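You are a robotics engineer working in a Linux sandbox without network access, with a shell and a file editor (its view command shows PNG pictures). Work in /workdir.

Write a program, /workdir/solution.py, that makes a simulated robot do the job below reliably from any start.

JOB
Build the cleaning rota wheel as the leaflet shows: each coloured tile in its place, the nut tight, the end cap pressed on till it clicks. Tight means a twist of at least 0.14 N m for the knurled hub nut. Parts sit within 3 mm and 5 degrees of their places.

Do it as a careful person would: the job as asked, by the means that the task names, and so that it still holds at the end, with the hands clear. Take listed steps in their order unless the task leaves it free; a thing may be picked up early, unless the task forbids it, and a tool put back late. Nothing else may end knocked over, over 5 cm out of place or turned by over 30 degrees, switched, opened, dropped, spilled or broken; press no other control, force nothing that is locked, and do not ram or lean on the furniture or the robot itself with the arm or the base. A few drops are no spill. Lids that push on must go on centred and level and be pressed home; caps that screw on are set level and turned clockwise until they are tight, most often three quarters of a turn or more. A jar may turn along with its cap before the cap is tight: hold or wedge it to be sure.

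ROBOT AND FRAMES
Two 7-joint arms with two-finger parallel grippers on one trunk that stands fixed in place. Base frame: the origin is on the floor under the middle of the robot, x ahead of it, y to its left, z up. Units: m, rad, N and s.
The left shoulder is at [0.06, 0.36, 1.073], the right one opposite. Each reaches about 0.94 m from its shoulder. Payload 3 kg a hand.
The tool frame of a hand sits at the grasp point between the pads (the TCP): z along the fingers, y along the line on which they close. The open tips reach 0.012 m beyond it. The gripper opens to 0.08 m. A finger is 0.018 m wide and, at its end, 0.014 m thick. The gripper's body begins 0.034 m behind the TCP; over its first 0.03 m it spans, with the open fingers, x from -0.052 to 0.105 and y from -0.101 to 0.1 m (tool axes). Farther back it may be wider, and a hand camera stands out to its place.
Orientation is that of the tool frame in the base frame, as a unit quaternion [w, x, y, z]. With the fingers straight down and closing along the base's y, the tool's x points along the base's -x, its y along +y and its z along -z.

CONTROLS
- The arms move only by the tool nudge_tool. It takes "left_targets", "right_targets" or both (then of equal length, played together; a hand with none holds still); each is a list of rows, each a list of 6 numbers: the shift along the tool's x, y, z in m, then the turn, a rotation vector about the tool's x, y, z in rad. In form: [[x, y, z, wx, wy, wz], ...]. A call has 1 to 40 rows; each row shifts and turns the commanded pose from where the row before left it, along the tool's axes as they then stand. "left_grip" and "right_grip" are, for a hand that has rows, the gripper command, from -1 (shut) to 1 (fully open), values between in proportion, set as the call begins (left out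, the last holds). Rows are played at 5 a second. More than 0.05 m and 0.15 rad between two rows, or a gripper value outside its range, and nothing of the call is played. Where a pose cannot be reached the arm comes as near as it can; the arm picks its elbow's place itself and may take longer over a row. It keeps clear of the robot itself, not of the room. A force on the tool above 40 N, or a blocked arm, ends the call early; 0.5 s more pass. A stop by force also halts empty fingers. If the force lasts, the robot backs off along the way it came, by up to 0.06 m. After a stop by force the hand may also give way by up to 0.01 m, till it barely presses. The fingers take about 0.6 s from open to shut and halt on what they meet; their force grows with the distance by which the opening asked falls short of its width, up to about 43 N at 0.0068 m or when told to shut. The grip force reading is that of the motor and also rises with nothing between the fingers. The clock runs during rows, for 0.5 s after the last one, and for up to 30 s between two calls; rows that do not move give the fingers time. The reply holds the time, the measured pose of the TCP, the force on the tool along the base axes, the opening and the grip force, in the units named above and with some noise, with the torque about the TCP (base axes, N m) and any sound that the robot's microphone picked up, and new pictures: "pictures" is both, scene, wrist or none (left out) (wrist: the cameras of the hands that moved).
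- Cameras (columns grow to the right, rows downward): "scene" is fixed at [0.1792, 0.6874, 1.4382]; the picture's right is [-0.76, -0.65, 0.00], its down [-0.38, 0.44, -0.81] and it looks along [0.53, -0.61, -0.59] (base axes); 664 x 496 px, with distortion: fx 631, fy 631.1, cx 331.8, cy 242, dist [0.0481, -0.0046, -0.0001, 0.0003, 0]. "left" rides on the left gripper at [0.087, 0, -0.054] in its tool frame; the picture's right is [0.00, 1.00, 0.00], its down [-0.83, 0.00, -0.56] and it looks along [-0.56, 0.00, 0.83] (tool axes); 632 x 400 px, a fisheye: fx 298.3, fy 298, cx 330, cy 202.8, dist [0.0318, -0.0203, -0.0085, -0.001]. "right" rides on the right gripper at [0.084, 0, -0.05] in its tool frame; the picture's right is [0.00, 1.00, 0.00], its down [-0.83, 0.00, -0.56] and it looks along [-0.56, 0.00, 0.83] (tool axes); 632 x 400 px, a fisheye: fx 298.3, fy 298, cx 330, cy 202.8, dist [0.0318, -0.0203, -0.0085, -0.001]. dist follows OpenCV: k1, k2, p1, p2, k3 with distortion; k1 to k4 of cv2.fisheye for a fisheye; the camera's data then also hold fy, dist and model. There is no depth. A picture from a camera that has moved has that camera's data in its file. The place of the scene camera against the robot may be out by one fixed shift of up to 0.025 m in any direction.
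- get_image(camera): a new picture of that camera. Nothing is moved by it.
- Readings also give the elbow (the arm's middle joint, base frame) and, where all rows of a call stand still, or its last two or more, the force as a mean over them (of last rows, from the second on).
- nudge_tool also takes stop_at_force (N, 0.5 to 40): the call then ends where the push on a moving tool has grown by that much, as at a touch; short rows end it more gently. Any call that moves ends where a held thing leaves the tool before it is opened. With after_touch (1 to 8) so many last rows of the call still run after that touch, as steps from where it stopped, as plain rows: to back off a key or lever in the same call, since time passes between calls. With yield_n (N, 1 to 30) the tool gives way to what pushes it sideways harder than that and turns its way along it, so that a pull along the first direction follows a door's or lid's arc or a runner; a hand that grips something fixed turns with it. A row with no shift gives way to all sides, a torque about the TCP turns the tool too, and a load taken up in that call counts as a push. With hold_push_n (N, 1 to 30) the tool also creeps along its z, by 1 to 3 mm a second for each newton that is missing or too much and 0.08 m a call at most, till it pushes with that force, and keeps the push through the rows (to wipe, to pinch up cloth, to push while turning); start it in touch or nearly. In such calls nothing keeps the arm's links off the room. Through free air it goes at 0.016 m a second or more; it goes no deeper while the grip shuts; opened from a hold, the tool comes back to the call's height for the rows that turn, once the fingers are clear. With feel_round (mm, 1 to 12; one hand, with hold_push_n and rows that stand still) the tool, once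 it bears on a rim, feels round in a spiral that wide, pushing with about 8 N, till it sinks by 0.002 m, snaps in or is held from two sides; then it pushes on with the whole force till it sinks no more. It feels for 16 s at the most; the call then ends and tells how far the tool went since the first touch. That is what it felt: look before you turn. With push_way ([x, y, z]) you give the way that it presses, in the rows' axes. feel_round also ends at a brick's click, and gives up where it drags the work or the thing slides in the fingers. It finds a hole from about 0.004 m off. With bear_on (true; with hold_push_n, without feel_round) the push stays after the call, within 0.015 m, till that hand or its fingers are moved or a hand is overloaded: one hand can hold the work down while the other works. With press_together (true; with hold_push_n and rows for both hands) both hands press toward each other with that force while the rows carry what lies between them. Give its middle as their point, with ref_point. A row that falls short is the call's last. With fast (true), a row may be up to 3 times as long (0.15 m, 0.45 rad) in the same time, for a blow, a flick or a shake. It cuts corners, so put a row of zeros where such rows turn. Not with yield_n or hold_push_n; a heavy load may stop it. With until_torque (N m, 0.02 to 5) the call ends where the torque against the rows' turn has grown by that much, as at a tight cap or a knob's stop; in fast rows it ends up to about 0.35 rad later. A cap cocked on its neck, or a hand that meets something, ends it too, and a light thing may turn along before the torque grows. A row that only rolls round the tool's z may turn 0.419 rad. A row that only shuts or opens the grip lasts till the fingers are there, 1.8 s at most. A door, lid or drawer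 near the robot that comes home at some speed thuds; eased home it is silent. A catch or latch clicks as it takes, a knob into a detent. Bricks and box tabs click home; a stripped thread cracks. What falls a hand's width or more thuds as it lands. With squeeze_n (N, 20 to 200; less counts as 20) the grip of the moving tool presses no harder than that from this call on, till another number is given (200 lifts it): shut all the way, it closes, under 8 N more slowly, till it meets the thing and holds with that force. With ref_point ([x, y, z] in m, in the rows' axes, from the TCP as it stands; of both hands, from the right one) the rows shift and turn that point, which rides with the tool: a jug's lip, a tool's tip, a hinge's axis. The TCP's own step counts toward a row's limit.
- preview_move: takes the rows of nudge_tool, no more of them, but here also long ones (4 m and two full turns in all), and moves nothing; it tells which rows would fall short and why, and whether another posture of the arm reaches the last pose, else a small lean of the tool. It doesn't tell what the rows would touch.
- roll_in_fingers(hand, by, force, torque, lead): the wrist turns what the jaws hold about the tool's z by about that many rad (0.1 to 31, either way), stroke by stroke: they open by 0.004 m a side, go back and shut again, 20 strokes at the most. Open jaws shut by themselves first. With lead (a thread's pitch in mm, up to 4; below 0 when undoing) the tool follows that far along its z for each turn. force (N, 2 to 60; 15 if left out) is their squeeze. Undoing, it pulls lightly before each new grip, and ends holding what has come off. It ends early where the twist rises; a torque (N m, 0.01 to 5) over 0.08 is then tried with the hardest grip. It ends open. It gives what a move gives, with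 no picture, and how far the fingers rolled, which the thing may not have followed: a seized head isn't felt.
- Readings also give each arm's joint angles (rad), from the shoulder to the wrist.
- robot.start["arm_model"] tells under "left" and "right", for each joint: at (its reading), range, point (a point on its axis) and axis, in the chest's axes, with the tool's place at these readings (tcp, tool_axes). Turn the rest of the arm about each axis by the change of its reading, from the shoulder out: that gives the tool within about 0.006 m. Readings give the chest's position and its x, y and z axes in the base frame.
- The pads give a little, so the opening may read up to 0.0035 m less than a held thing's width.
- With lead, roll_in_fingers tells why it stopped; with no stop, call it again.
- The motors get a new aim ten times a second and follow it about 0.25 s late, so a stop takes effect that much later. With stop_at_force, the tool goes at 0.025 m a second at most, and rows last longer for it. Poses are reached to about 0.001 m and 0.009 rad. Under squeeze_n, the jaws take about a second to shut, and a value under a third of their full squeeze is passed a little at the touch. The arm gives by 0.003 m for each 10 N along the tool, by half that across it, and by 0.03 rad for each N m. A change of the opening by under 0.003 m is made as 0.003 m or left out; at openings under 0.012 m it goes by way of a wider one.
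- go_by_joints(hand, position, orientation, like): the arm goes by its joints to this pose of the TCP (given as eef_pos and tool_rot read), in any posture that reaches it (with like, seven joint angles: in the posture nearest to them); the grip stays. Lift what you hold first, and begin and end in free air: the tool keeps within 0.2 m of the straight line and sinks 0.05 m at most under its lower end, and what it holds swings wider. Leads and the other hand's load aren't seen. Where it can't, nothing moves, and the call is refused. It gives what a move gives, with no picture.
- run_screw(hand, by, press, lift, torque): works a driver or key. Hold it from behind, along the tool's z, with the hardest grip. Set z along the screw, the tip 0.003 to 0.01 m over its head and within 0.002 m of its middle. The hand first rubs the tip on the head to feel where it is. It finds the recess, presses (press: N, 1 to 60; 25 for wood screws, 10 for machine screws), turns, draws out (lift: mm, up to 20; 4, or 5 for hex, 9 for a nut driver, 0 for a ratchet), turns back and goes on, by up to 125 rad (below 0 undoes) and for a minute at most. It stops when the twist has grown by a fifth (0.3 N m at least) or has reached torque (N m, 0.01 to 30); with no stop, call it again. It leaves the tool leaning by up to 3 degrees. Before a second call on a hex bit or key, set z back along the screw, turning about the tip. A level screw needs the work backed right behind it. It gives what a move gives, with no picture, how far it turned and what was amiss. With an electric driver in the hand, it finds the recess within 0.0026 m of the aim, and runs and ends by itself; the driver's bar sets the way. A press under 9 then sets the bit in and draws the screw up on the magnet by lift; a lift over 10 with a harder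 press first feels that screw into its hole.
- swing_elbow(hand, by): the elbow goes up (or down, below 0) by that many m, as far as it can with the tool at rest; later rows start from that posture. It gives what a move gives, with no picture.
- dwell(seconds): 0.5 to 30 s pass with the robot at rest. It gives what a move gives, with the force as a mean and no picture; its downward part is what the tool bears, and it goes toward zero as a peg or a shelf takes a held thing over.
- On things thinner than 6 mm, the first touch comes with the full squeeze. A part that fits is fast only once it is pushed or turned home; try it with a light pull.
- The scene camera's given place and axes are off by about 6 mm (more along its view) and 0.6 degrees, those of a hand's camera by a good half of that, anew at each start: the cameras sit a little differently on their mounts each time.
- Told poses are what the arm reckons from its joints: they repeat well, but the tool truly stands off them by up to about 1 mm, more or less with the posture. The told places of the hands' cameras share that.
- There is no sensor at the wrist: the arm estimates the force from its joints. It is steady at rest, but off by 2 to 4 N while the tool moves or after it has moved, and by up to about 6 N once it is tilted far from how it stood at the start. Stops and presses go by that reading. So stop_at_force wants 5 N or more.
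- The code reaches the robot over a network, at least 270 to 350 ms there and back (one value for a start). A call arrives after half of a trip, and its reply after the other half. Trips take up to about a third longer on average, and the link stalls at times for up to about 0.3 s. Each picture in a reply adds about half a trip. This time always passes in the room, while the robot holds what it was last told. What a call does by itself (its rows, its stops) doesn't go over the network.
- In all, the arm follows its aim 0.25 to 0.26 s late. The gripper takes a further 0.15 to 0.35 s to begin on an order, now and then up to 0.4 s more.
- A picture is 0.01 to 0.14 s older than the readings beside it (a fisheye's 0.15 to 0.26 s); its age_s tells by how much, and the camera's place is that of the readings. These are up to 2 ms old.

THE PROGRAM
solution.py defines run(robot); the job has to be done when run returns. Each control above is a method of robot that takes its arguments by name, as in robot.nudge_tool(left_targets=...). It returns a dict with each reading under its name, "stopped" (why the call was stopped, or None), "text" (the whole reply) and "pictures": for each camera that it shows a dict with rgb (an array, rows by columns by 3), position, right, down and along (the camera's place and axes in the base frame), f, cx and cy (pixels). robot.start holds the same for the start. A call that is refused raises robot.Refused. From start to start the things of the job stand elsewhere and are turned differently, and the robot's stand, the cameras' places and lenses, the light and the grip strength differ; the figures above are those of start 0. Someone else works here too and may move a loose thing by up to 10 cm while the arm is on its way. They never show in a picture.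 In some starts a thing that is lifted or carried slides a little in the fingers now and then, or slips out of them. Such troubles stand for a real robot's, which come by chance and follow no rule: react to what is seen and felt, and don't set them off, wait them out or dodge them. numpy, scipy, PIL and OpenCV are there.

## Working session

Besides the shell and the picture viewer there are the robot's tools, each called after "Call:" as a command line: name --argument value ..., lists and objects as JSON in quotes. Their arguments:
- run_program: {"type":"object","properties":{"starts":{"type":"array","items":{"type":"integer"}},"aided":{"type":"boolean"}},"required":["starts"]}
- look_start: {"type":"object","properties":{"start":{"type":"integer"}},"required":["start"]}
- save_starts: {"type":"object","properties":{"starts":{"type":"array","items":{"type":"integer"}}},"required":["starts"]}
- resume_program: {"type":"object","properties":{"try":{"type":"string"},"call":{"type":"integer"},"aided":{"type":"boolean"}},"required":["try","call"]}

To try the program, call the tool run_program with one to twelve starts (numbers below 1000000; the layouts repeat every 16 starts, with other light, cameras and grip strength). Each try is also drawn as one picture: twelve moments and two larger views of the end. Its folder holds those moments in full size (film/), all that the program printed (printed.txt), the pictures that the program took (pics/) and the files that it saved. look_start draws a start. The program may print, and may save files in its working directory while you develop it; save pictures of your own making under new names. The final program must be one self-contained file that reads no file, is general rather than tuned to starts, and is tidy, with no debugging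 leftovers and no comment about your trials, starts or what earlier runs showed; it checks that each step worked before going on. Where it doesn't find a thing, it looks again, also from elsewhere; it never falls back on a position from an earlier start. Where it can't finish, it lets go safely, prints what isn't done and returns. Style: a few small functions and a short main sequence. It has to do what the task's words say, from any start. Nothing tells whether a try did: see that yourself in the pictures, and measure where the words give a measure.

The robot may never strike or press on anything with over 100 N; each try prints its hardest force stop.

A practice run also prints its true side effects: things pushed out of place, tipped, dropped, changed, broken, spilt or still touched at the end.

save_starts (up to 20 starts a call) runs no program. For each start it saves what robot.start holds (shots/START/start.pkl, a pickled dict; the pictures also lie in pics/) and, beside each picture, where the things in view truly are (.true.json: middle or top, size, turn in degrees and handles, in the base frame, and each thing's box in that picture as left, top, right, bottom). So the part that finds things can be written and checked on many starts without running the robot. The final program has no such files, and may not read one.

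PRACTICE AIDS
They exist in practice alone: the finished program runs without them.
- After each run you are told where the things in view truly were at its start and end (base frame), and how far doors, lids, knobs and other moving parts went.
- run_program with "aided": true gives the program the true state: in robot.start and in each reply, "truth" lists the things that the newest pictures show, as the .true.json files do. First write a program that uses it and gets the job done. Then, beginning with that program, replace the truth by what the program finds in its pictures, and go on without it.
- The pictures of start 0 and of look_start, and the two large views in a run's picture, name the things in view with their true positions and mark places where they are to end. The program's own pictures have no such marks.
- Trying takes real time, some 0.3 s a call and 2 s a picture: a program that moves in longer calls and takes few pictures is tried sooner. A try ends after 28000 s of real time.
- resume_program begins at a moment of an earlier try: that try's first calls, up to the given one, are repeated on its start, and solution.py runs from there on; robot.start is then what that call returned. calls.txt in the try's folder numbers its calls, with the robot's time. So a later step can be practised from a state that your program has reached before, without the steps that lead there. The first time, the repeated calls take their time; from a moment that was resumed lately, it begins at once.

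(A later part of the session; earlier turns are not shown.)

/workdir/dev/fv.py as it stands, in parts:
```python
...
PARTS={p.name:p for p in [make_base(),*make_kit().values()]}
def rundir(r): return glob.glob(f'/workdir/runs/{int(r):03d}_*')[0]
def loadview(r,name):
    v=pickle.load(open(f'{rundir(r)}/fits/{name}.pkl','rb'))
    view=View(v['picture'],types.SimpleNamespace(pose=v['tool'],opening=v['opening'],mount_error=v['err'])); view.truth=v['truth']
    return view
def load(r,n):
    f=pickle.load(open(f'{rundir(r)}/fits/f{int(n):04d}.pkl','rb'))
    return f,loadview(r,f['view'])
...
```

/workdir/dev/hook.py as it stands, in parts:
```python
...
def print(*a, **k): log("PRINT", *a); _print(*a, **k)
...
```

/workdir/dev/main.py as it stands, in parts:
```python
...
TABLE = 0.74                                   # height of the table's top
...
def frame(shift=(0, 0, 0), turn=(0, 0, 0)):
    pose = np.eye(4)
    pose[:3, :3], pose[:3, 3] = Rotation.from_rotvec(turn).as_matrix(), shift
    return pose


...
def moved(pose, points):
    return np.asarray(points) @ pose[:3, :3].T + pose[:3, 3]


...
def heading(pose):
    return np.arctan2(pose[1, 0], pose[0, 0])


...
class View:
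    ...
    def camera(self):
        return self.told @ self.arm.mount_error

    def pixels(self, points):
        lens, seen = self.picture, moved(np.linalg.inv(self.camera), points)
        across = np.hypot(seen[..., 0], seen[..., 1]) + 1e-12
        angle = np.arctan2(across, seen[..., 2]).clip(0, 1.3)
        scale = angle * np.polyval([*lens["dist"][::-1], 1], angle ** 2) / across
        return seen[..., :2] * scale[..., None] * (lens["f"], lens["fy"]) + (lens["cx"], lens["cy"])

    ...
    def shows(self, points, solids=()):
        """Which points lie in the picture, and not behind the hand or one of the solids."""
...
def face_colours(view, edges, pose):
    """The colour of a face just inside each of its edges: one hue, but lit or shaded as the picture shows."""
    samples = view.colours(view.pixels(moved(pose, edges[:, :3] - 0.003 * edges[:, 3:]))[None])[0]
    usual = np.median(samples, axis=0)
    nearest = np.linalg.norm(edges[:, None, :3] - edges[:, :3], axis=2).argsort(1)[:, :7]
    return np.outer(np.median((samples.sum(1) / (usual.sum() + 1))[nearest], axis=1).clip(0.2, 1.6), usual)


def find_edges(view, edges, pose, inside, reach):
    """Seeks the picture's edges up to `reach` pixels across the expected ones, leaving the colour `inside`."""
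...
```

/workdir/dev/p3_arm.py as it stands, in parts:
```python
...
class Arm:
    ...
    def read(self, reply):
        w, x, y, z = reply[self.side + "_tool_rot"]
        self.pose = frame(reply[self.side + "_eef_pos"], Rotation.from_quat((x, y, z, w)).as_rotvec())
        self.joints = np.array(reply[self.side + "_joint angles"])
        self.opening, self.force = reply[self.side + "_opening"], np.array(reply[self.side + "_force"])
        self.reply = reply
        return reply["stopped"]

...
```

```bash
cd /workdir; awk '/> slide_base/{f=1} f' runs/009_start4/log.txt | grep -v "share=0\.[0-2]" | awk '/mount orange/{s=1} /mount spacer/{s=0} !s' | cut -c1-190 | grep -v "stop_at_force': 10" | head -150; grep "< seated" runs/009_start4/log.txt
```

```text
[182] > slide_base
[183]   . nudge l 4  t=365.9 [0.7726, 0.1334, 0.9098] F [1.9, -0.2, 0.0] op 0.0533  
[184]   . go_by l 0  t=371.1 [0.7479, 0.0561, 0.9105] F [0.4, 1.1, 1.9] op 0.0533 ('q', [0.342, 0.824, 0.108, 1.244, -0.091, 1.08, 0.457]) 
[185]   . nudge l 2  t=372.4 [0.7487, 0.0549, 0.8715] F [-0.7, 0.6, 1.0] op 0.0533  
[186]   . nudge l 1 {'left_grip': -0.25} t=373.8 [0.7487, 0.0552, 0.8716] F [0.1, -1.2, 0.5] op 0.0302  
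[187]   fit#101 base share=0.82 at [748.53  55.46 739.97] h=2.0 tilt=0.1 change [ 0.26 -0.03 -0.54] r[ 0.01 -0.15 -0.02]
[188]   . nudge l 6 {'stop_at_force': 9} t=377.0 [0.7489, 0.0558, 0.843] F [0.8, 0.5, 2.3] op 0.0302  
[189]   . nudge l 1 {'left_grip': -1.0} t=378.4 [0.7487, 0.0553, 0.8431] F [-0.4, -0.2, 1.1] op 0.0072  
[190]   . nudge l 14  t=382.1 [0.6734, 0.0573, 0.8429] F [4.9, -0.9, 3.4] op 0.0072  
[191]   . nudge l 1 {'left_grip': -0.25} t=383.8 [0.6734, 0.0574, 0.8428] F [-1.3, -0.7, 1.5] op 0.0302  
[192]   . nudge l 2  t=385.0 [0.6701, 0.0559, 0.8715] F [-0.8, -0.7, 1.0] op 0.0302  
[193]   fit#102 base share=0.73 at [673.54  58.56 739.93] h=1.3 tilt=0.2 change [ 0.19  1.26 -0.04] r[-0.04 -0.   -0.7 ]
[193] < slide_base checkpoint 193 cpu 0.1
[230] > mount spacer bush
[230] > best_plan spacer bush
[230] < best_plan right take [ 0.83 -0.15  0.76] aim 60->69 lean 40 back 0.004 open 0.054 lift 0.04 seating True goal [0.67 0.06] cost 0.7 q [0.1  0.82 0.16 1.43 0.79 0.57 1.67] cpu 0.4
[231]   . nudge r 4  t=453.3 [0.756, 0.0426, 0.9092] F [0.1, 0.1, -2.9] op 0.0533  
[232]   . go_by r 0  t=454.9 [0.8297, -0.1498, 0.9103] F [-1.0, 1.1, -1.3] op 0.0533 ('q', [0.096, 0.808, 0.162, 1.429, 0.794, 0.574, 1.672]) 
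[233]   . nudge r 5  t=456.7 [0.8309, -0.1485, 0.8075] F [-0.1, 1.3, 0.6] op 0.0533  
[234]   . nudge r 1 {'right_grip': 0.35} t=457.8 [0.8307, -0.1485, 0.807] F [0.4, 1.6, 0.1] op 0.0533  
[235]   fit#113 spacer bush share=0.94 at [ 831.91 -145.01  740.99] h=-0.0 tilt=0.0 change [-0.38 -0.02  0.97] r[-0.02  0.01 -0.01]
[236]   . nudge r 2  t=460.2 [0.8298, -0.1482, 0.78] F [0.4, 2.3, -0.3] op 0.0533  
[237]   . nudge r 5 {'stop_at_force': 9} t=462.0 [0.8293, -0.1494, 0.758] F [1.1, 0.8, -0.5] op 0.0533  
[238]   . nudge r 1 {'right_grip': -1.0} t=463.9 [0.8291, -0.149, 0.7577] F [0.3, 1.2, -1.0] op 0.0367  
[239]   fit#114 spacer bush share=0.98 at [ 832.45 -144.63  742.81] h=0.2 tilt=0.5 change [0.96 0.12 1.82] r[ 0.34 -0.4   0.07] held [-5.3   0.77 14.95]
[240]   . nudge r 20  t=469.9 [0.6717, 0.0531, 0.8704] F [0.2, 1.5, -1.1] op 0.0367  
[241]   fit#115 spacer bush share=0.93 at [674.64  57.96 855.16] h=9.5 tilt=1.0 change [ 0.17  0.21 -0.39] r[ 0.06  0.02 -0.03] held [-5.34  0.81 15.42]
[241]   fit#116 base share=1.00 at [673.84  57.48 740.16] h=1.3 tilt=0.3 change [-0.42  0.1   0.3 ] r[ 0.   -0.11 -0.15]
[243]   fit#117 spacer bush share=0.93 at [673.98  57.21 847.5 ] h=9.4 tilt=0.3 change [-0.1  -0.25  0.42] r[ 0.02 -0.04  0.01] held [-5.28  0.85 14.93]
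[243]   fit#118 base share=0.99 at [673.76  57.18 740.52] h=1.3 tilt=0.3 change [-0.08 -0.3   0.36] r[-0.   -0.07 -0.01]
[245]   . nudge r 5 {'stop_at_force': 6} t=476.4 [0.6712, 0.0524, 0.8502] F [1.3, 0.6, -1.3] op 0.0367  
[246]   . nudge r 20 {'stop_at_force': 8} t=481.3 [0.6715, 0.0527, 0.7721] F [-0.7, 0.8, 1.1] op 0.0367  
[247]   . nudge r 1 {'right_grip': 0.175} t=482.7 [0.6716, 0.0526, 0.7702] F [0.5, 1.1, -1.4] op 0.0468  
[248]   . nudge r 2  t=484.1 [0.6709, 0.0528, 0.8153] F [1.3, 0.9, -0.1] op 0.0468  
[248] > seated spacer bush right
[249]   fit#119 base share=0.98 at [673.82  57.09 740.24] h=1.3 tilt=0.2 change [ 0.06 -0.09 -0.28] r[ 0.12 -0.01  0.01]
[249]   fit#120 spacer bush share=0.81 at [674.26  57.1  756.81] h=1.3 tilt=1.6 change [ 0.41 -0.03  2.57] r[-1.41  0.37 -0.  ]
[249] < seated False [ 0.41 -0.03  2.57] r[-1.41  0.37 -0.  ] cpu 0.0
[249] > best_plan spacer bush
[249] < best_plan left take [0.67 0.06 0.77] aim 271->299 lean 40 back 0.004 open 0.049 lift 0.12100000000000001 seating True goal [0.67 0.06] cost 6.4 q [ 0.44  0.52 -0.11  1.81  1.04  0.83
[250]   . nudge r 4  t=494.1 [0.6707, 0.0534, 0.909] F [0.5, 0.7, -2.0] op 0.0468  
[251]   . go_by r 0  t=497.4 [0.3995, -0.3605, 1.0403] F [1.0, -0.3, -1.0] op 0.0468 ('q', [0.021, -0.63, -0.021, 2.749, -0.012, 1.019, 0.014]) 
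[252]   . go_by l 0  t=500.6 [0.6737, 0.0615, 0.9097] F [0.4, 2.7, 0.6] op 0.0302 ('q', [0.415, 0.543, -0.079, 1.812, 1.047, 0.817, 1.182]) 
[253]   . nudge l 4  t=502.4 [0.6748, 0.0625, 0.8246] F [0.6, 2.2, 0.6] op 0.0302  
[254]   . nudge l 1 {'left_grip': 0.225} t=503.8 [0.6747, 0.0625, 0.8246] F [0.6, 2.2, 0.5] op 0.0493  
[255]   fit#121 spacer bush share=1.00 at [674.17  57.89 756.76] h=1.3 tilt=1.6 change [-0.08  0.8  -0.03] r[ 0.01 -0.    0.  ]
[256]   . nudge l 2  t=506.3 [0.674, 0.0626, 0.7955] F [0.5, 1.5, 0.5] op 0.0493  
[257]   . nudge l 5 {'stop_at_force': 9} t=508.1 [0.6737, 0.0621, 0.7738] F [-0.9, 1.3, 1.1] op 0.0493  
[258]   . nudge l 1 {'left_grip': -1.0} t=510.0 [0.6736, 0.0621, 0.7739] F [-0.4, 1.4, 1.0] op 0.036  
[259]   fit#122 spacer bush share=0.65 at [673.97  58.42 756.46] h=1.2 tilt=0.6 change [ 0.29  0.54 -0.29] r[ 0.95 -0.28 -0.17] held [-8.28 -0.29 15.79]
[260]   . nudge l 17  t=515.4 [0.6719, 0.061, 0.8699] F [0.7, 1.7, 1.5] op 0.036  
[261]   fit#123 spacer bush share=0.97 at [674.34  57.61 852.65] h=28.8 tilt=1.2 change [ 0.24 -0.67  0.17] r[-0.19  0.04  0.03] held [-7.66 -0.53 16.08]
[261]   fit#124 base share=0.95 at [673.74  58.43 740.04] h=1.4 tilt=0.1 change [-0.05  1.34 -0.19] r[ 0.05 -0.07  0.05]
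[264]   fit#125 spacer bush share=0.95 at [673.31  58.54 846.39] h=28.9 tilt=0.4 change [0.08 0.53 0.02] r[0.25 0.04 0.03] held [-8.06 -0.61 15.74]
[264]   fit#126 base share=0.97 at [673.72  58.4  740.32] h=1.4 tilt=0.0 change [-0.01 -0.02  0.27] r[ 0.08 -0.03 -0.  ]
[271]   . nudge l 5 {'stop_at_force': 6} t=528.0 [0.6718, 0.0615, 0.8533] F [0.5, 1.3, 0.6] op 0.036  
[272]   . nudge l 21 {'stop_at_force': 8} t=533.4 [0.6716, 0.0615, 0.7742] F [-0.8, 1.3, 2.4] op 0.036  stopped in row 21 (left hand): the force on the tool changed by as much as was asked; 
[273]   . nudge l 1 {'left_grip': 0.175} t=534.8 [0.6727, 0.0613, 0.7739] F [0.9, 0.5, 1.4] op 0.0472  
[274]   . nudge l 2  t=536.1 [0.672, 0.0616, 0.8185] F [1.9, 3.7, -0.1] op 0.0472  
[274] > seated spacer bush left
[275]   fit#127 base share=0.95 at [673.48  58.5  740.28] h=1.4 tilt=0.0 change [-0.24  0.1  -0.04] r[-0.03  0.02 -0.01]
[275]   fit#128 spacer bush share=0.75 at [674.03  58.3  756.11] h=1.4 tilt=0.3 change [ 0.53 -0.22  1.83] r[-0.13  0.2  -0.  ]
[275] < seated True [ 0.53 -0.22  1.83] r[-0.13  0.2  -0.  ] cpu 0.0
[275] < mount checkpoint 275 cpu 8.0
[275] > mount room number wheel
[275] > best_plan room number wheel
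[275] < best_plan left take [0.94 0.29 0.76] aim 1->1 lean 40 back 0.004 open 0.051 lift 0.12100000000000001 seating True goal [0.67 0.06] cost 7.4 q [ 0.07  1.06  0.01  1.08 -0.2   0.31 -2.
[276]   . nudge l 4  t=540.3 [0.6718, 0.062, 0.9101] F [1.0, 1.8, 0.4] op 0.0472  
[277]   . go_by l 0  t=547.0 [0.9406, 0.2918, 0.9106] F [0.4, -1.1, 1.2] op 0.0472 ('q', [0.045, 1.068, 0.042, 1.073, -0.251, 0.312, -2.866]) 
[278]   . nudge l 4  t=548.8 [0.9407, 0.2916, 0.8122] F [-0.4, 3.3, 0.3] op 0.0472  
[279]   . nudge l 1 {'left_grip': 0.275} t=550.3 [0.9406, 0.2917, 0.8121] F [-0.4, 3.3, 0.3] op 0.0511  
[280]   fit#129 room number wheel share=0.99 at [943.85 290.94 741.92] h=0.5 tilt=0.0 change [-1.28 -0.23  1.75] r[-0.02  0.04 -0.23]
[280] PRINT the room number wheel does not lie as expected
[280] > best_plan room number wheel
[280] < best_plan left take [0.94 0.29 0.76] aim -2->61 lean 40 back 0.004 open 0.051 lift 0.12100000000000001 seating True goal [0.67 0.06] cost 6.9 q [ 0.04  1.05  0.05  1.09 -0.19  0.3  -
[281]   . nudge l 4  t=555.1 [0.9404, 0.2901, 0.9096] F [0.8, 1.5, 1.0] op 0.0511  
[282]   . go_by l 0  t=556.1 [0.9396, 0.2906, 0.9103] F [-0.9, 1.3, 1.4] op 0.0511 ('q', [0.024, 1.063, 0.073, 1.091, -0.237, 0.295, -2.93]) 
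[283]   . nudge l 4  t=557.9 [0.9389, 0.2916, 0.8136] F [0.9, 2.7, 0.7] op 0.0511  
[284]   . nudge l 1 {'left_grip': 0.275} t=558.9 [0.9389, 0.2917, 0.8137] F [0.8, 2.7, 1.1] op 0.0511  
[285]   fit#130 room number wheel share=1.00 at [944.07 290.99 742.35] h=-61.3 tilt=0.1 change [0.06 0.22 0.43] r[0.01 0.02 0.29]
[286]   . nudge l 2  t=561.4 [0.9399, 0.2903, 0.787] F [1.4, 0.6, 1.6] op 0.0511  
[287]   . nudge l 5 {'stop_at_force': 9} t=563.2 [0.9386, 0.2917, 0.7636] F [0.7, 0.1, 2.1] op 0.0511  
[288]   . nudge l 1 {'left_grip': -1.0} t=565.1 [0.9386, 0.2917, 0.7636] F [0.0, 0.9, 1.5] op 0.0331  
[289]   fit#131 room number wheel share=1.00 at [944.04 292.22 742.03] h=-61.2 tilt=0.1 change [-0.44  0.19 -0.33] r[ 0.17 -0.07  0.01] held [-9.76 -0.47 19.99]
[290]   . nudge l 31  t=573.3 [0.6724, 0.0551, 0.8766] F [-1.7, -0.9, 1.9] op 0.0331  
[291]   fit#132 room number wheel share=1.00 at [675.4   59.91 854.74] h=1.4 tilt=0.6 change [ 0.9  -0.2  -0.17] r[-0.12  0.07  0.05] held [-9.65  0.4  20.3 ]
[291]   fit#133 base share=1.00 at [673.37  57.63 740.06] h=1.4 tilt=0.1 change [-0.13 -0.87 -0.22] r[-0.1  -0.02  0.01]
[295]   fit#134 room number wheel share=0.97 at [673.33  57.51 847.03] h=1.4 tilt=0.1 change [ 0.12 -0.21  0.17] r[-0.02 -0.01  0.1 ] held [-9.63  0.61 20.08]
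[295]   fit#135 base share=1.00 at [673.23  57.51 739.97] h=1.4 tilt=0.2 change [-0.14 -0.12 -0.09] r[-0.05 -0.02 -0.  ]
[297]   . nudge l 5 {'stop_at_force': 6} t=581.7 [0.6702, 0.0526, 0.8568] F [-1.6, -0.4, 0.1] op 0.0331  
[298]   . nudge l 16 {'stop_at_force': 8} t=585.7 [0.6704, 0.0527, 0.7954] F [1.3, -1.8, 4.1] op 0.0331  
[299]   . nudge l 1 {'left_grip': 0.1} t=587.1 [0.6692, 0.053, 0.7943] F [0.9, 0.5, 2.2] op 0.0443  
[300]   . nudge l 2  t=588.4 [0.6697, 0.0529, 0.8391] F [-0.9, 0.7, 0.3] op 0.0443  
[300] > seated room number wheel left
[301]   fit#136 base share=1.00 at [673.36  57.82 740.23] h=1.4 tilt=0.1 change [0.14 0.3  0.26] r[ 0.01  0.04 -0.01]
[301]   fit#137 room number wheel share=0.93 at [673.2   57.95 773.9 ] h=1.8 tilt=0.2 change [-0.17  0.06  1.68] r[-0.04  0.06  0.44]
[301] < seated True [-0.17  0.06  1.68] r[-0.04  0.06  0.44] cpu 0.0
[301] < mount checkpoint 301 cpu 2.8
[301] > mount week disc
[301] > best_plan week disc
[301] < best_plan right take [ 0.86 -0.23  0.76] aim 60->61 lean 40 back 0.004 open 0.070 lift 0.04 seating True goal [0.67 0.06] cost 1.4 q [ 0.16  0.88 -0.12  1.29  0.99  0.79  1.54] cpu 0
[302]   . nudge l 3  t=591.9 [0.6688, 0.0521, 0.9101] F [-1.2, 0.4, 0.9] op 0.0443  
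[303]   . go_by l 0  t=595.5 [0.4196, 0.5203, 1.0395] F [-0.6, 0.9, 1.0] op 0.0443 ('q', [-0.377, -0.435, -0.038, 2.602, -0.024, 0.974, -0.398]) 
[304]   . go_by r 0  t=599.1 [0.8591, -0.2315, 0.9106] F [0.6, 0.5, -0.4] op 0.0468 ('q', [0.143, 0.867, -0.084, 1.293, 0.958, 0.775, 1.559]) 
[305]   . nudge r 5  t=600.9 [0.8592, -0.2323, 0.8064] F [0.0, -0.2, -0.8] op 0.0468  
[306]   . nudge r 1 {'right_grip': 0.75} t=602.3 [0.859, -0.2323, 0.8061] F [0.0, 0.1, -0.8] op 0.0698  
[307]   fit#138 week disc share=1.00 at [ 860.99 -227.72  741.14] h=-0.0 tilt=0.0 change [-0.25  0.41  1.13] r[-0.02  0.01 -0.01]
[307] PRINT the week disc does not lie as expected
[307] > best_plan week disc
[307] < best_plan right take [ 0.86 -0.23  0.76] aim 50->61 lean 40 back 0.004 open 0.070 lift 0.04 seating True goal [0.67 0.06] cost 1.2 q [0.02 0.83 0.14 1.4  0.79 0.53 1.74] cpu 0.5
[308]   . nudge r 5  t=606.0 [0.8593, -0.233, 0.9104] F [0.9, 1.6, -1.9] op 0.0698  
[309]   . go_by r 0  t=607.4 [0.8582, -0.2321, 0.9098] F [-0.5, 1.3, -1.7] op 0.0698 ('q', [0.023, 0.829, 0.133, 1.398, 0.792, 0.538, 1.744]) 
[310]   . nudge r 5  t=609.2 [0.8583, -0.2304, 0.809] F [0.0, 0.4, -0.7] op 0.0698  
[311]   . nudge r 1 {'right_grip': 0.75} t=610.2 [0.8581, -0.2303, 0.8087] F [0.3, 0.4, -1.2] op 0.0698  
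[312]   fit#139 week disc share=1.00 at [ 861.16 -227.49  741.73] h=-10.0 tilt=0.0 change [0.12 0.26 0.59] r[-0.01 -0.   -0.01]
[313]   . nudge r 2  t=612.6 [0.8588, -0.2311, 0.7804] F [-1.1, 1.2, 0.1] op 0.0698  
[314]   . nudge r 5 {'stop_at_force': 9} t=614.5 [0.8578, -0.2301, 0.7588] F [-0.1, 0.9, 0.0] op 0.0698  
[315]   . nudge r 1 {'right_grip': -1.0} t=616.5 [0.8578, -0.2302, 0.7587] F [0.0, 0.6, -0.4] op 0.0522  
[316]   fit#140 week disc share=0.95 at [ 861.09 -227.68  742.2 ] h=-10.8 tilt=0.1 change [ 0.61 -0.57  0.46] r[ 0.02 -0.06 -0.01] held [-7.55  0.81 15.23]
[317]   . nudge r 24  t=623.4 [0.671, 0.0527, 0.872] F [0.7, 1.4, -0.8] op 0.0522  
[318]   fit#141 week disc share=0.93 at [673.27  55.82 853.35] h=1.6 tilt=2.8 change [-0.34  0.09 -1.94] r[-2.19  1.42 -0.06] held [-8.87  0.47 16.65]
[318]   fit#142 base share=1.00 at [673.67  57.35 740.18] h=1.3 tilt=0.1 change [ 0.29 -0.48 -0.05] r[ 0.01 -0.03 -0.09]
[325]   fit#143 week disc share=0.98 at [674.25  56.46 847.61] h=1.6 tilt=0.3 change [ 0.1  -0.16 -0.07] r[-0.4   0.06  0.09] held [-8.98  0.64 16.64]
[325]   fit#144 base share=0.97 at [673.51  57.08 740.08] h=1.3 tilt=0.1 change [-0.16 -0.26 -0.1 ] r[-0.01 -0.    0.02]
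[332]   . nudge r 5 {'stop_at_force': 6} t=640.2 [0.6704, 0.0532, 0.8535] F [0.5, 0.7, -2.0] op 0.0522  
[333]   . nudge r 11 {'stop_at_force': 8} t=643.2 [0.6707, 0.0529, 0.8109] F [0.7, 1.4, 0.4] op 0.0522  
[334]   . nudge r 1 {'right_grip': 0.575} t=644.6 [0.6707, 0.0528, 0.8098] F [1.2, 1.5, -1.1] op 0.063  
[335]   . nudge r 2  t=645.9 [0.6705, 0.0528, 0.8555] F [0.5, 1.4, -0.7] op 0.063  
[335] > seated week disc right
[336]   fit#145 base share=0.94 at [673.63  57.13 740.17] h=1.3 tilt=0.1 change [0.12 0.05 0.09] r[ 0.02  0.01 -0.  ]
[336]   fit#146 week disc share=0.81 at [673.87  56.76 792.5 ] h=1.3 tilt=1.0 change [ 0.23 -0.49  1.33] r[-0.84 -0.13  0.  ]
[336] < seated True [ 0.23 -0.49  1.33] r[-0.84 -0.13  0.  ] cpu 0.0
[336] < mount checkpoint 336 cpu 1.7
[336] > mount brass collar
[336] > best_plan brass collar
[336] < best_plan left take [0.85 0.23 0.76] aim 300->299 lean 40 back 0.004 open 0.042 lift 0.04 seating True goal [0.67 0.06] cost 0.6 q [ 0.17  0.83 -0.11  1.37  1.01  0.76  1.5 ] cpu 0.2
[337]   . nudge r 3  t=648.8 [0.6709, 0.0537, 0.9089] F [0.6, 1.3, -1.8] op 0.063  
[338]   . go_by r 0  t=652.0 [0.3998, -0.3603, 1.0398] F [2.2, -0.9, -0.3] op 0.063 ('q', [0.01, -0.627, -0.009, 2.747, -0.009, 1.021, 0.007]) 
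[339]   . go_by l 0  t=655.7 [0.8455, 0.2332, 0.9098] F [1.1, 1.8, 1.6] op 0.0443 ('q', [0.143, 0.819, -0.073, 1.379, 0.979, 0.744, 1.517]) 
[340]   . nudge l 5  t=657.5 [0.8457, 0.2345, 0.8071] F [2.4, 1.8, 1.6] op 0.0443  
[341]   . nudge l 1 {'left_grip': 0.05} t=659.1 [0.8455, 0.2347, 0.8067] F [1.4, 1.7, 1.3] op 0.041  
[342]   fit#147 brass collar share=1.00 at [846.77 230.05 740.58] h=-0.0 tilt=0.0 change [-1.03  0.07  0.61] r[ 0.01  0.01 -0.01]
[343]   . nudge l 2  t=661.5 [0.8448, 0.2328, 0.7805] F [0.9, 2.7, 0.7] op 0.041  
[344]   . nudge l 5 {'stop_at_force': 9} t=663.5 [0.8445, 0.2349, 0.7568] F [0.2, 1.7, 1.2] op 0.041  
[345]   . nudge l 1 {'left_grip': -1.0} t=665.0 [0.8445, 0.2347, 0.7573] F [0.6, 1.8, 1.8] op 0.0245  
[346]   fit#148 brass collar share=1.00 at [847.7  230.11 742.63] h=-0.2 tilt=0.4 change [ 0.64 -0.17  2.05] r[-0.01 -0.36 -0.18] held [-5.03 -0.46 14.89]
[347]   . nudge l 21  t=671.2 [0.671, 0.0607, 0.8692] F [0.1, 2.7, 0.5] op 0.0245  
[348]   fit#149 brass collar share=0.95 at [674.01  56.34 853.77] h=-1.7 tilt=1.0 change [-0.01  0.31 -0.79] r[ 0.32 -0.15 -0.19] held [-5.74 -0.62 15.32]
[348]   fit#150 base share=1.00 at [673.57  58.45 740.22] h=1.4 tilt=0.1 change [-0.03  1.31  0.06] r[ 0.07 -0.02  0.08]
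[354]   fit#151 brass collar share=0.95 at [674.26  58.67 846.62] h=-1.7 tilt=0.7 change [ 0.31  0.21 -0.28] r[ 0.27  0.04 -0.05] held [-5.93 -1.   15.52]
[68] < seated True [ 0.56 -0.52 -0.25] r[ 0.8  -0.7   0.41] cpu 0.1
[104] < seated True [-0.65  0.48  1.22] r[-0.69  0.89 -0.09] cpu 0.1
[125] < seated True [ 0.34 -0.75  0.55] r[-1.62  0.55  0.03] cpu 0.1
[161] < seated True [-0.3  -0.96  0.69] r[0.67 1.26 0.39] cpu 0.1
[182] < seated True [-0.69 -0.61  0.56] r[0.84 1.1  0.54] cpu 0.1
[230] < seated True [-0.26  0.02  1.31] r[-1.45 -0.02 -0.16] cpu 0.0
[249] < seated False [ 0.41 -0.03  2.57] r[-1.41  0.37 -0.  ] cpu 0.0
[275] < seated True [ 0.53 -0.22  1.83] r[-0.13  0.2  -0.  ] cpu 0.0
[301] < seated True [-0.17  0.06  1.68] r[-0.04  0.06  0.44] cpu 0.0
[336] < seated True [ 0.23 -0.49  1.33] r[-0.84 -0.13  0.  ] cpu 0.0
[364] < seated False [ 0.12 -0.59  2.49] r[0.26 0.88 0.  ] cpu 0.1
[387] < seated False [ 0.01 -0.32  2.85] r[ 0.62  0.52 -0.  ] cpu 0.0
[412] < seated False [ 0.04 -0.01  3.77] r[ 1.31 -0.38  0.  ] cpu 0.0
[434] < seated False [ 0.52 -0.07  3.39] r[ 0.38  0.78 -0.  ] cpu 0.0
[463] < seated False [0.58 0.06 3.47] r[ 0.26  0.8  -0.  ] cpu 0.1
[489] < seated False [-0.01 -0.21  2.84] r[ 0.97  0.26 -0.01] cpu 0.1
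```

View /workdir/runs/009_start4/film.png

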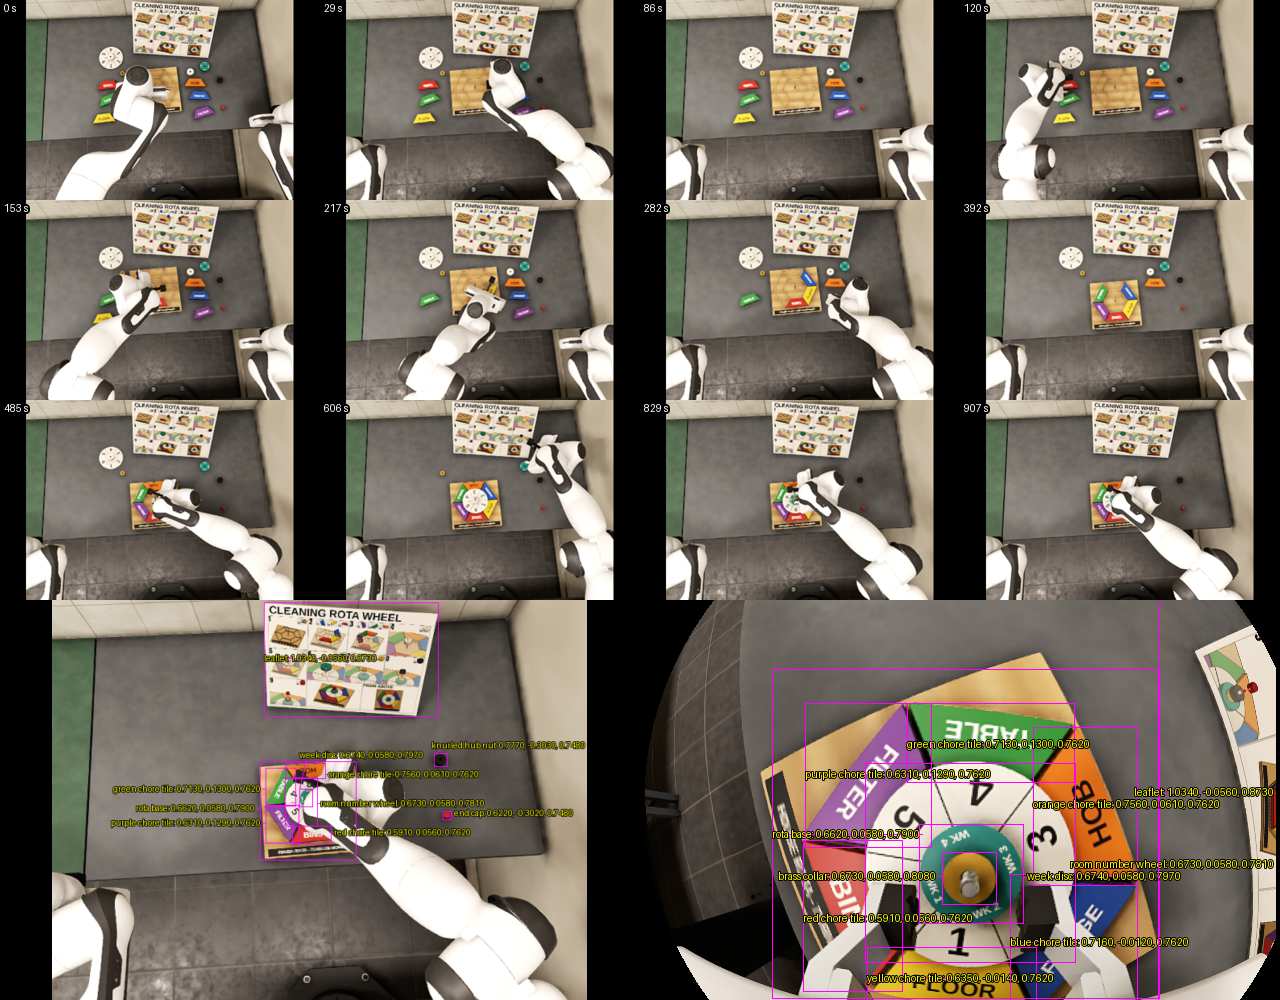

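```bash
cd /workdir; cat > dev/t_shape.py <<'E'
exec(open('dev/fv.py').read().split("if __name__")[0])
from scipy.optimize import least_squares
import collections
runs=sys.argv[1].split(',')
D=collections.defaultdict(list)
for r in runs:
    for fn in sorted(glob.glob(rundir(r)+'/fits/f*.pkl')):
        f=pickle.load(open(fn,'rb'))
        if f['share']<0.7 or f['name']=='base' or f['about'] is not None: continue
        part=PARTS[f['name']]; z=f['pose'][2,3]-TABLE
        zt=0 if z<0.006 else part.seat[2,3]
        if abs(z-zt)>0.005: continue
        view=loadview(r,f['view'])
        d=np.linalg.norm(view.camera[:3,3]-f['pose'][:3,3])
        if d>0.42: continue
        pose=f['pose']; E=part.edges; E=E[view.shows(moved(pose,E[:,:3]),f['solids'])]
        px,ac,found=find_edges(view,E,pose,face_colours(view,E,pose),2.5)
        m=np.sum((view.pixels(moved(pose,E[:,:3]))-px)*ac,1); g=found&(abs(m)<1.5)
        D['tile' if part.is_tile else f['name']].append((view,E[g],px[g],ac[g],pose,zt,d))
for name,obs in D.items():
    def kinds(e):
        if name=='tile': return np.where(e[:,3]>.9,0,np.where(e[:,3]<-.9,0,1))
        return ((e[:,:2]*e[:,3:5]).sum(1)<0).astype(int)
    def res(p):
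        out=[]
        for i,(view,e,px,ac,pose,zt,d) in enumerate(obs):
            q=p[5+4*i:9+4*i]; k=kinds(e)
            T=frame((pose[0,3]+q[0],pose[1,3]+q[1],TABLE+zt+q[2]),(0,0,heading(pose)+q[3]))
            P=e[:,:3].copy(); P[:,:2]+=e[:,3:5]*p[:2][k][:,None]; P[:,2]+=p[2:4][k*(name!='tile')]
            out+= [(np.sum((view.pixels(moved(T,P))-px)*ac,1)+p[4])/0.7,[q[2]/0.0004,q[3]/.05]]
        return np.concatenate(out+[p[2:4]/ZS,[p[4]/0.1]])
    for ZS in (1e-5,0.003):
        s=least_squares(res,np.zeros(5+4*len(obs)),x_scale=1e-3,loss='soft_l1'); p=s.x
        print(name,len(obs),'grow',p[:2]*1e3,'dz',p[2:4]*1e3,'px %.2f'%p[4],'cost %.1f'%s.cost,'n',len(s.fun),'z',(p[5:].reshape(-1,4)[:12,2]*1e3).round(1))
E
python3 dev/t_shape.py 8,9; grep -n "fit#12[09]\|fit#137\|fit#146\|fit#139\|fit#147" runs/009_start4/log.txt | cut -c1-60; python3 dev/fv.py 9 113 129 137 139 146 147
```

```text
tile 29 grow [0.2 0.4] dz [ 0. -0.] px -0.23 cost 288.9 n 2669 z [ 0.2 -0.3  0.1 -0.3 -0.8  0.   0.2  0.2  0.2  0.3 -0.8  0.2]
tile 29 grow [0.14 0.32] dz [ 0.24 -0.  ] px -0.20 cost 288.8 n 2669 z [ 0.2 -0.3  0.1 -0.3 -0.8  0.   0.2  0.2  0.2  0.3 -0.8  0.2]
spacer bush 6 grow [ 0.3  -0.05] dz [0. 0.] px 0.10 cost 19.5 n 288 z [-0.  -0.   0.5  0.2 -0.2 -0.2]
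spacer bush 6 grow [ 0.05 -0.05] dz [1.64 1.69] px 0.17 cost 19.0 n 288 z [-0.  -0.   0.5  0.2 -0.2 -0.3]
brass collar 14 grow [ 0.25 -0.  ] dz [-0.  0.] px 0.03 cost 39.2 n 645 z [-0.  -0.   0.  -0.1  0.   0.1  0.   0.  -0.   0.1  0.  -0. ]
brass collar 14 grow [0.03 0.03] dz [2.28 2.47] px 0.07 cost 38.3 n 645 z [-0.  -0.  -0.  -0.2  0.   0.   0.   0.1 -0.   0.1  0.   0. ]
room number wheel 3 grow [ 0.99 -0.08] dz [-0.  0.] px -0.00 cost 8.7 n 270 z [ 0.2  0.  -0.3]
room number wheel 3 grow [ 1.09 -0.08] dz [-0.25 -0.14] px 0.00 cost 8.6 n 270 z [ 0.2  0.  -0.3]
week disc 3 grow [0.42 0.  ] dz [ 0. -0.] px 0.00 cost 4.7 n 155 z [ 0.2  0.2 -0.5]
week disc 3 grow [0.41 0.  ] dz [ 0.04 -0.11] px 0.00 cost 4.7 n 155 z [ 0.2  0.2 -0.5]
365:[249]   fit#120 spacer bush share=0.81 at [674.26  57.1 
408:[280]   fit#129 room number wheel share=0.99 at [943.85 
436:[301]   fit#137 room number wheel share=0.93 at [673.2  
455:[312]   fit#139 week disc share=1.00 at [ 861.16 -227.49
483:[336]   fit#146 week disc share=0.81 at [673.87  56.76 7
494:[342]   fit#147 brass collar share=1.00 at [846.77 230.0
113 spacer bush was 0.94 now 0.94 [ 831.91 -145.01  740.99] tilt 0.0
129 room number wheel was 0.99 now 0.99 [943.85 290.94 741.92] tilt 0.0
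137 room number wheel was 0.93 now 0.93 [673.2   57.95 773.9 ] tilt 0.2
139 week disc was 1.00 now 1.00 [ 861.16 -227.49  741.73] tilt 0.0
146 week disc was 0.81 now 0.81 [673.87  56.76 792.5 ] tilt 1.0
147 brass collar was 1.00 now 1.00 [846.77 230.05 740.58] tilt 0.0
```

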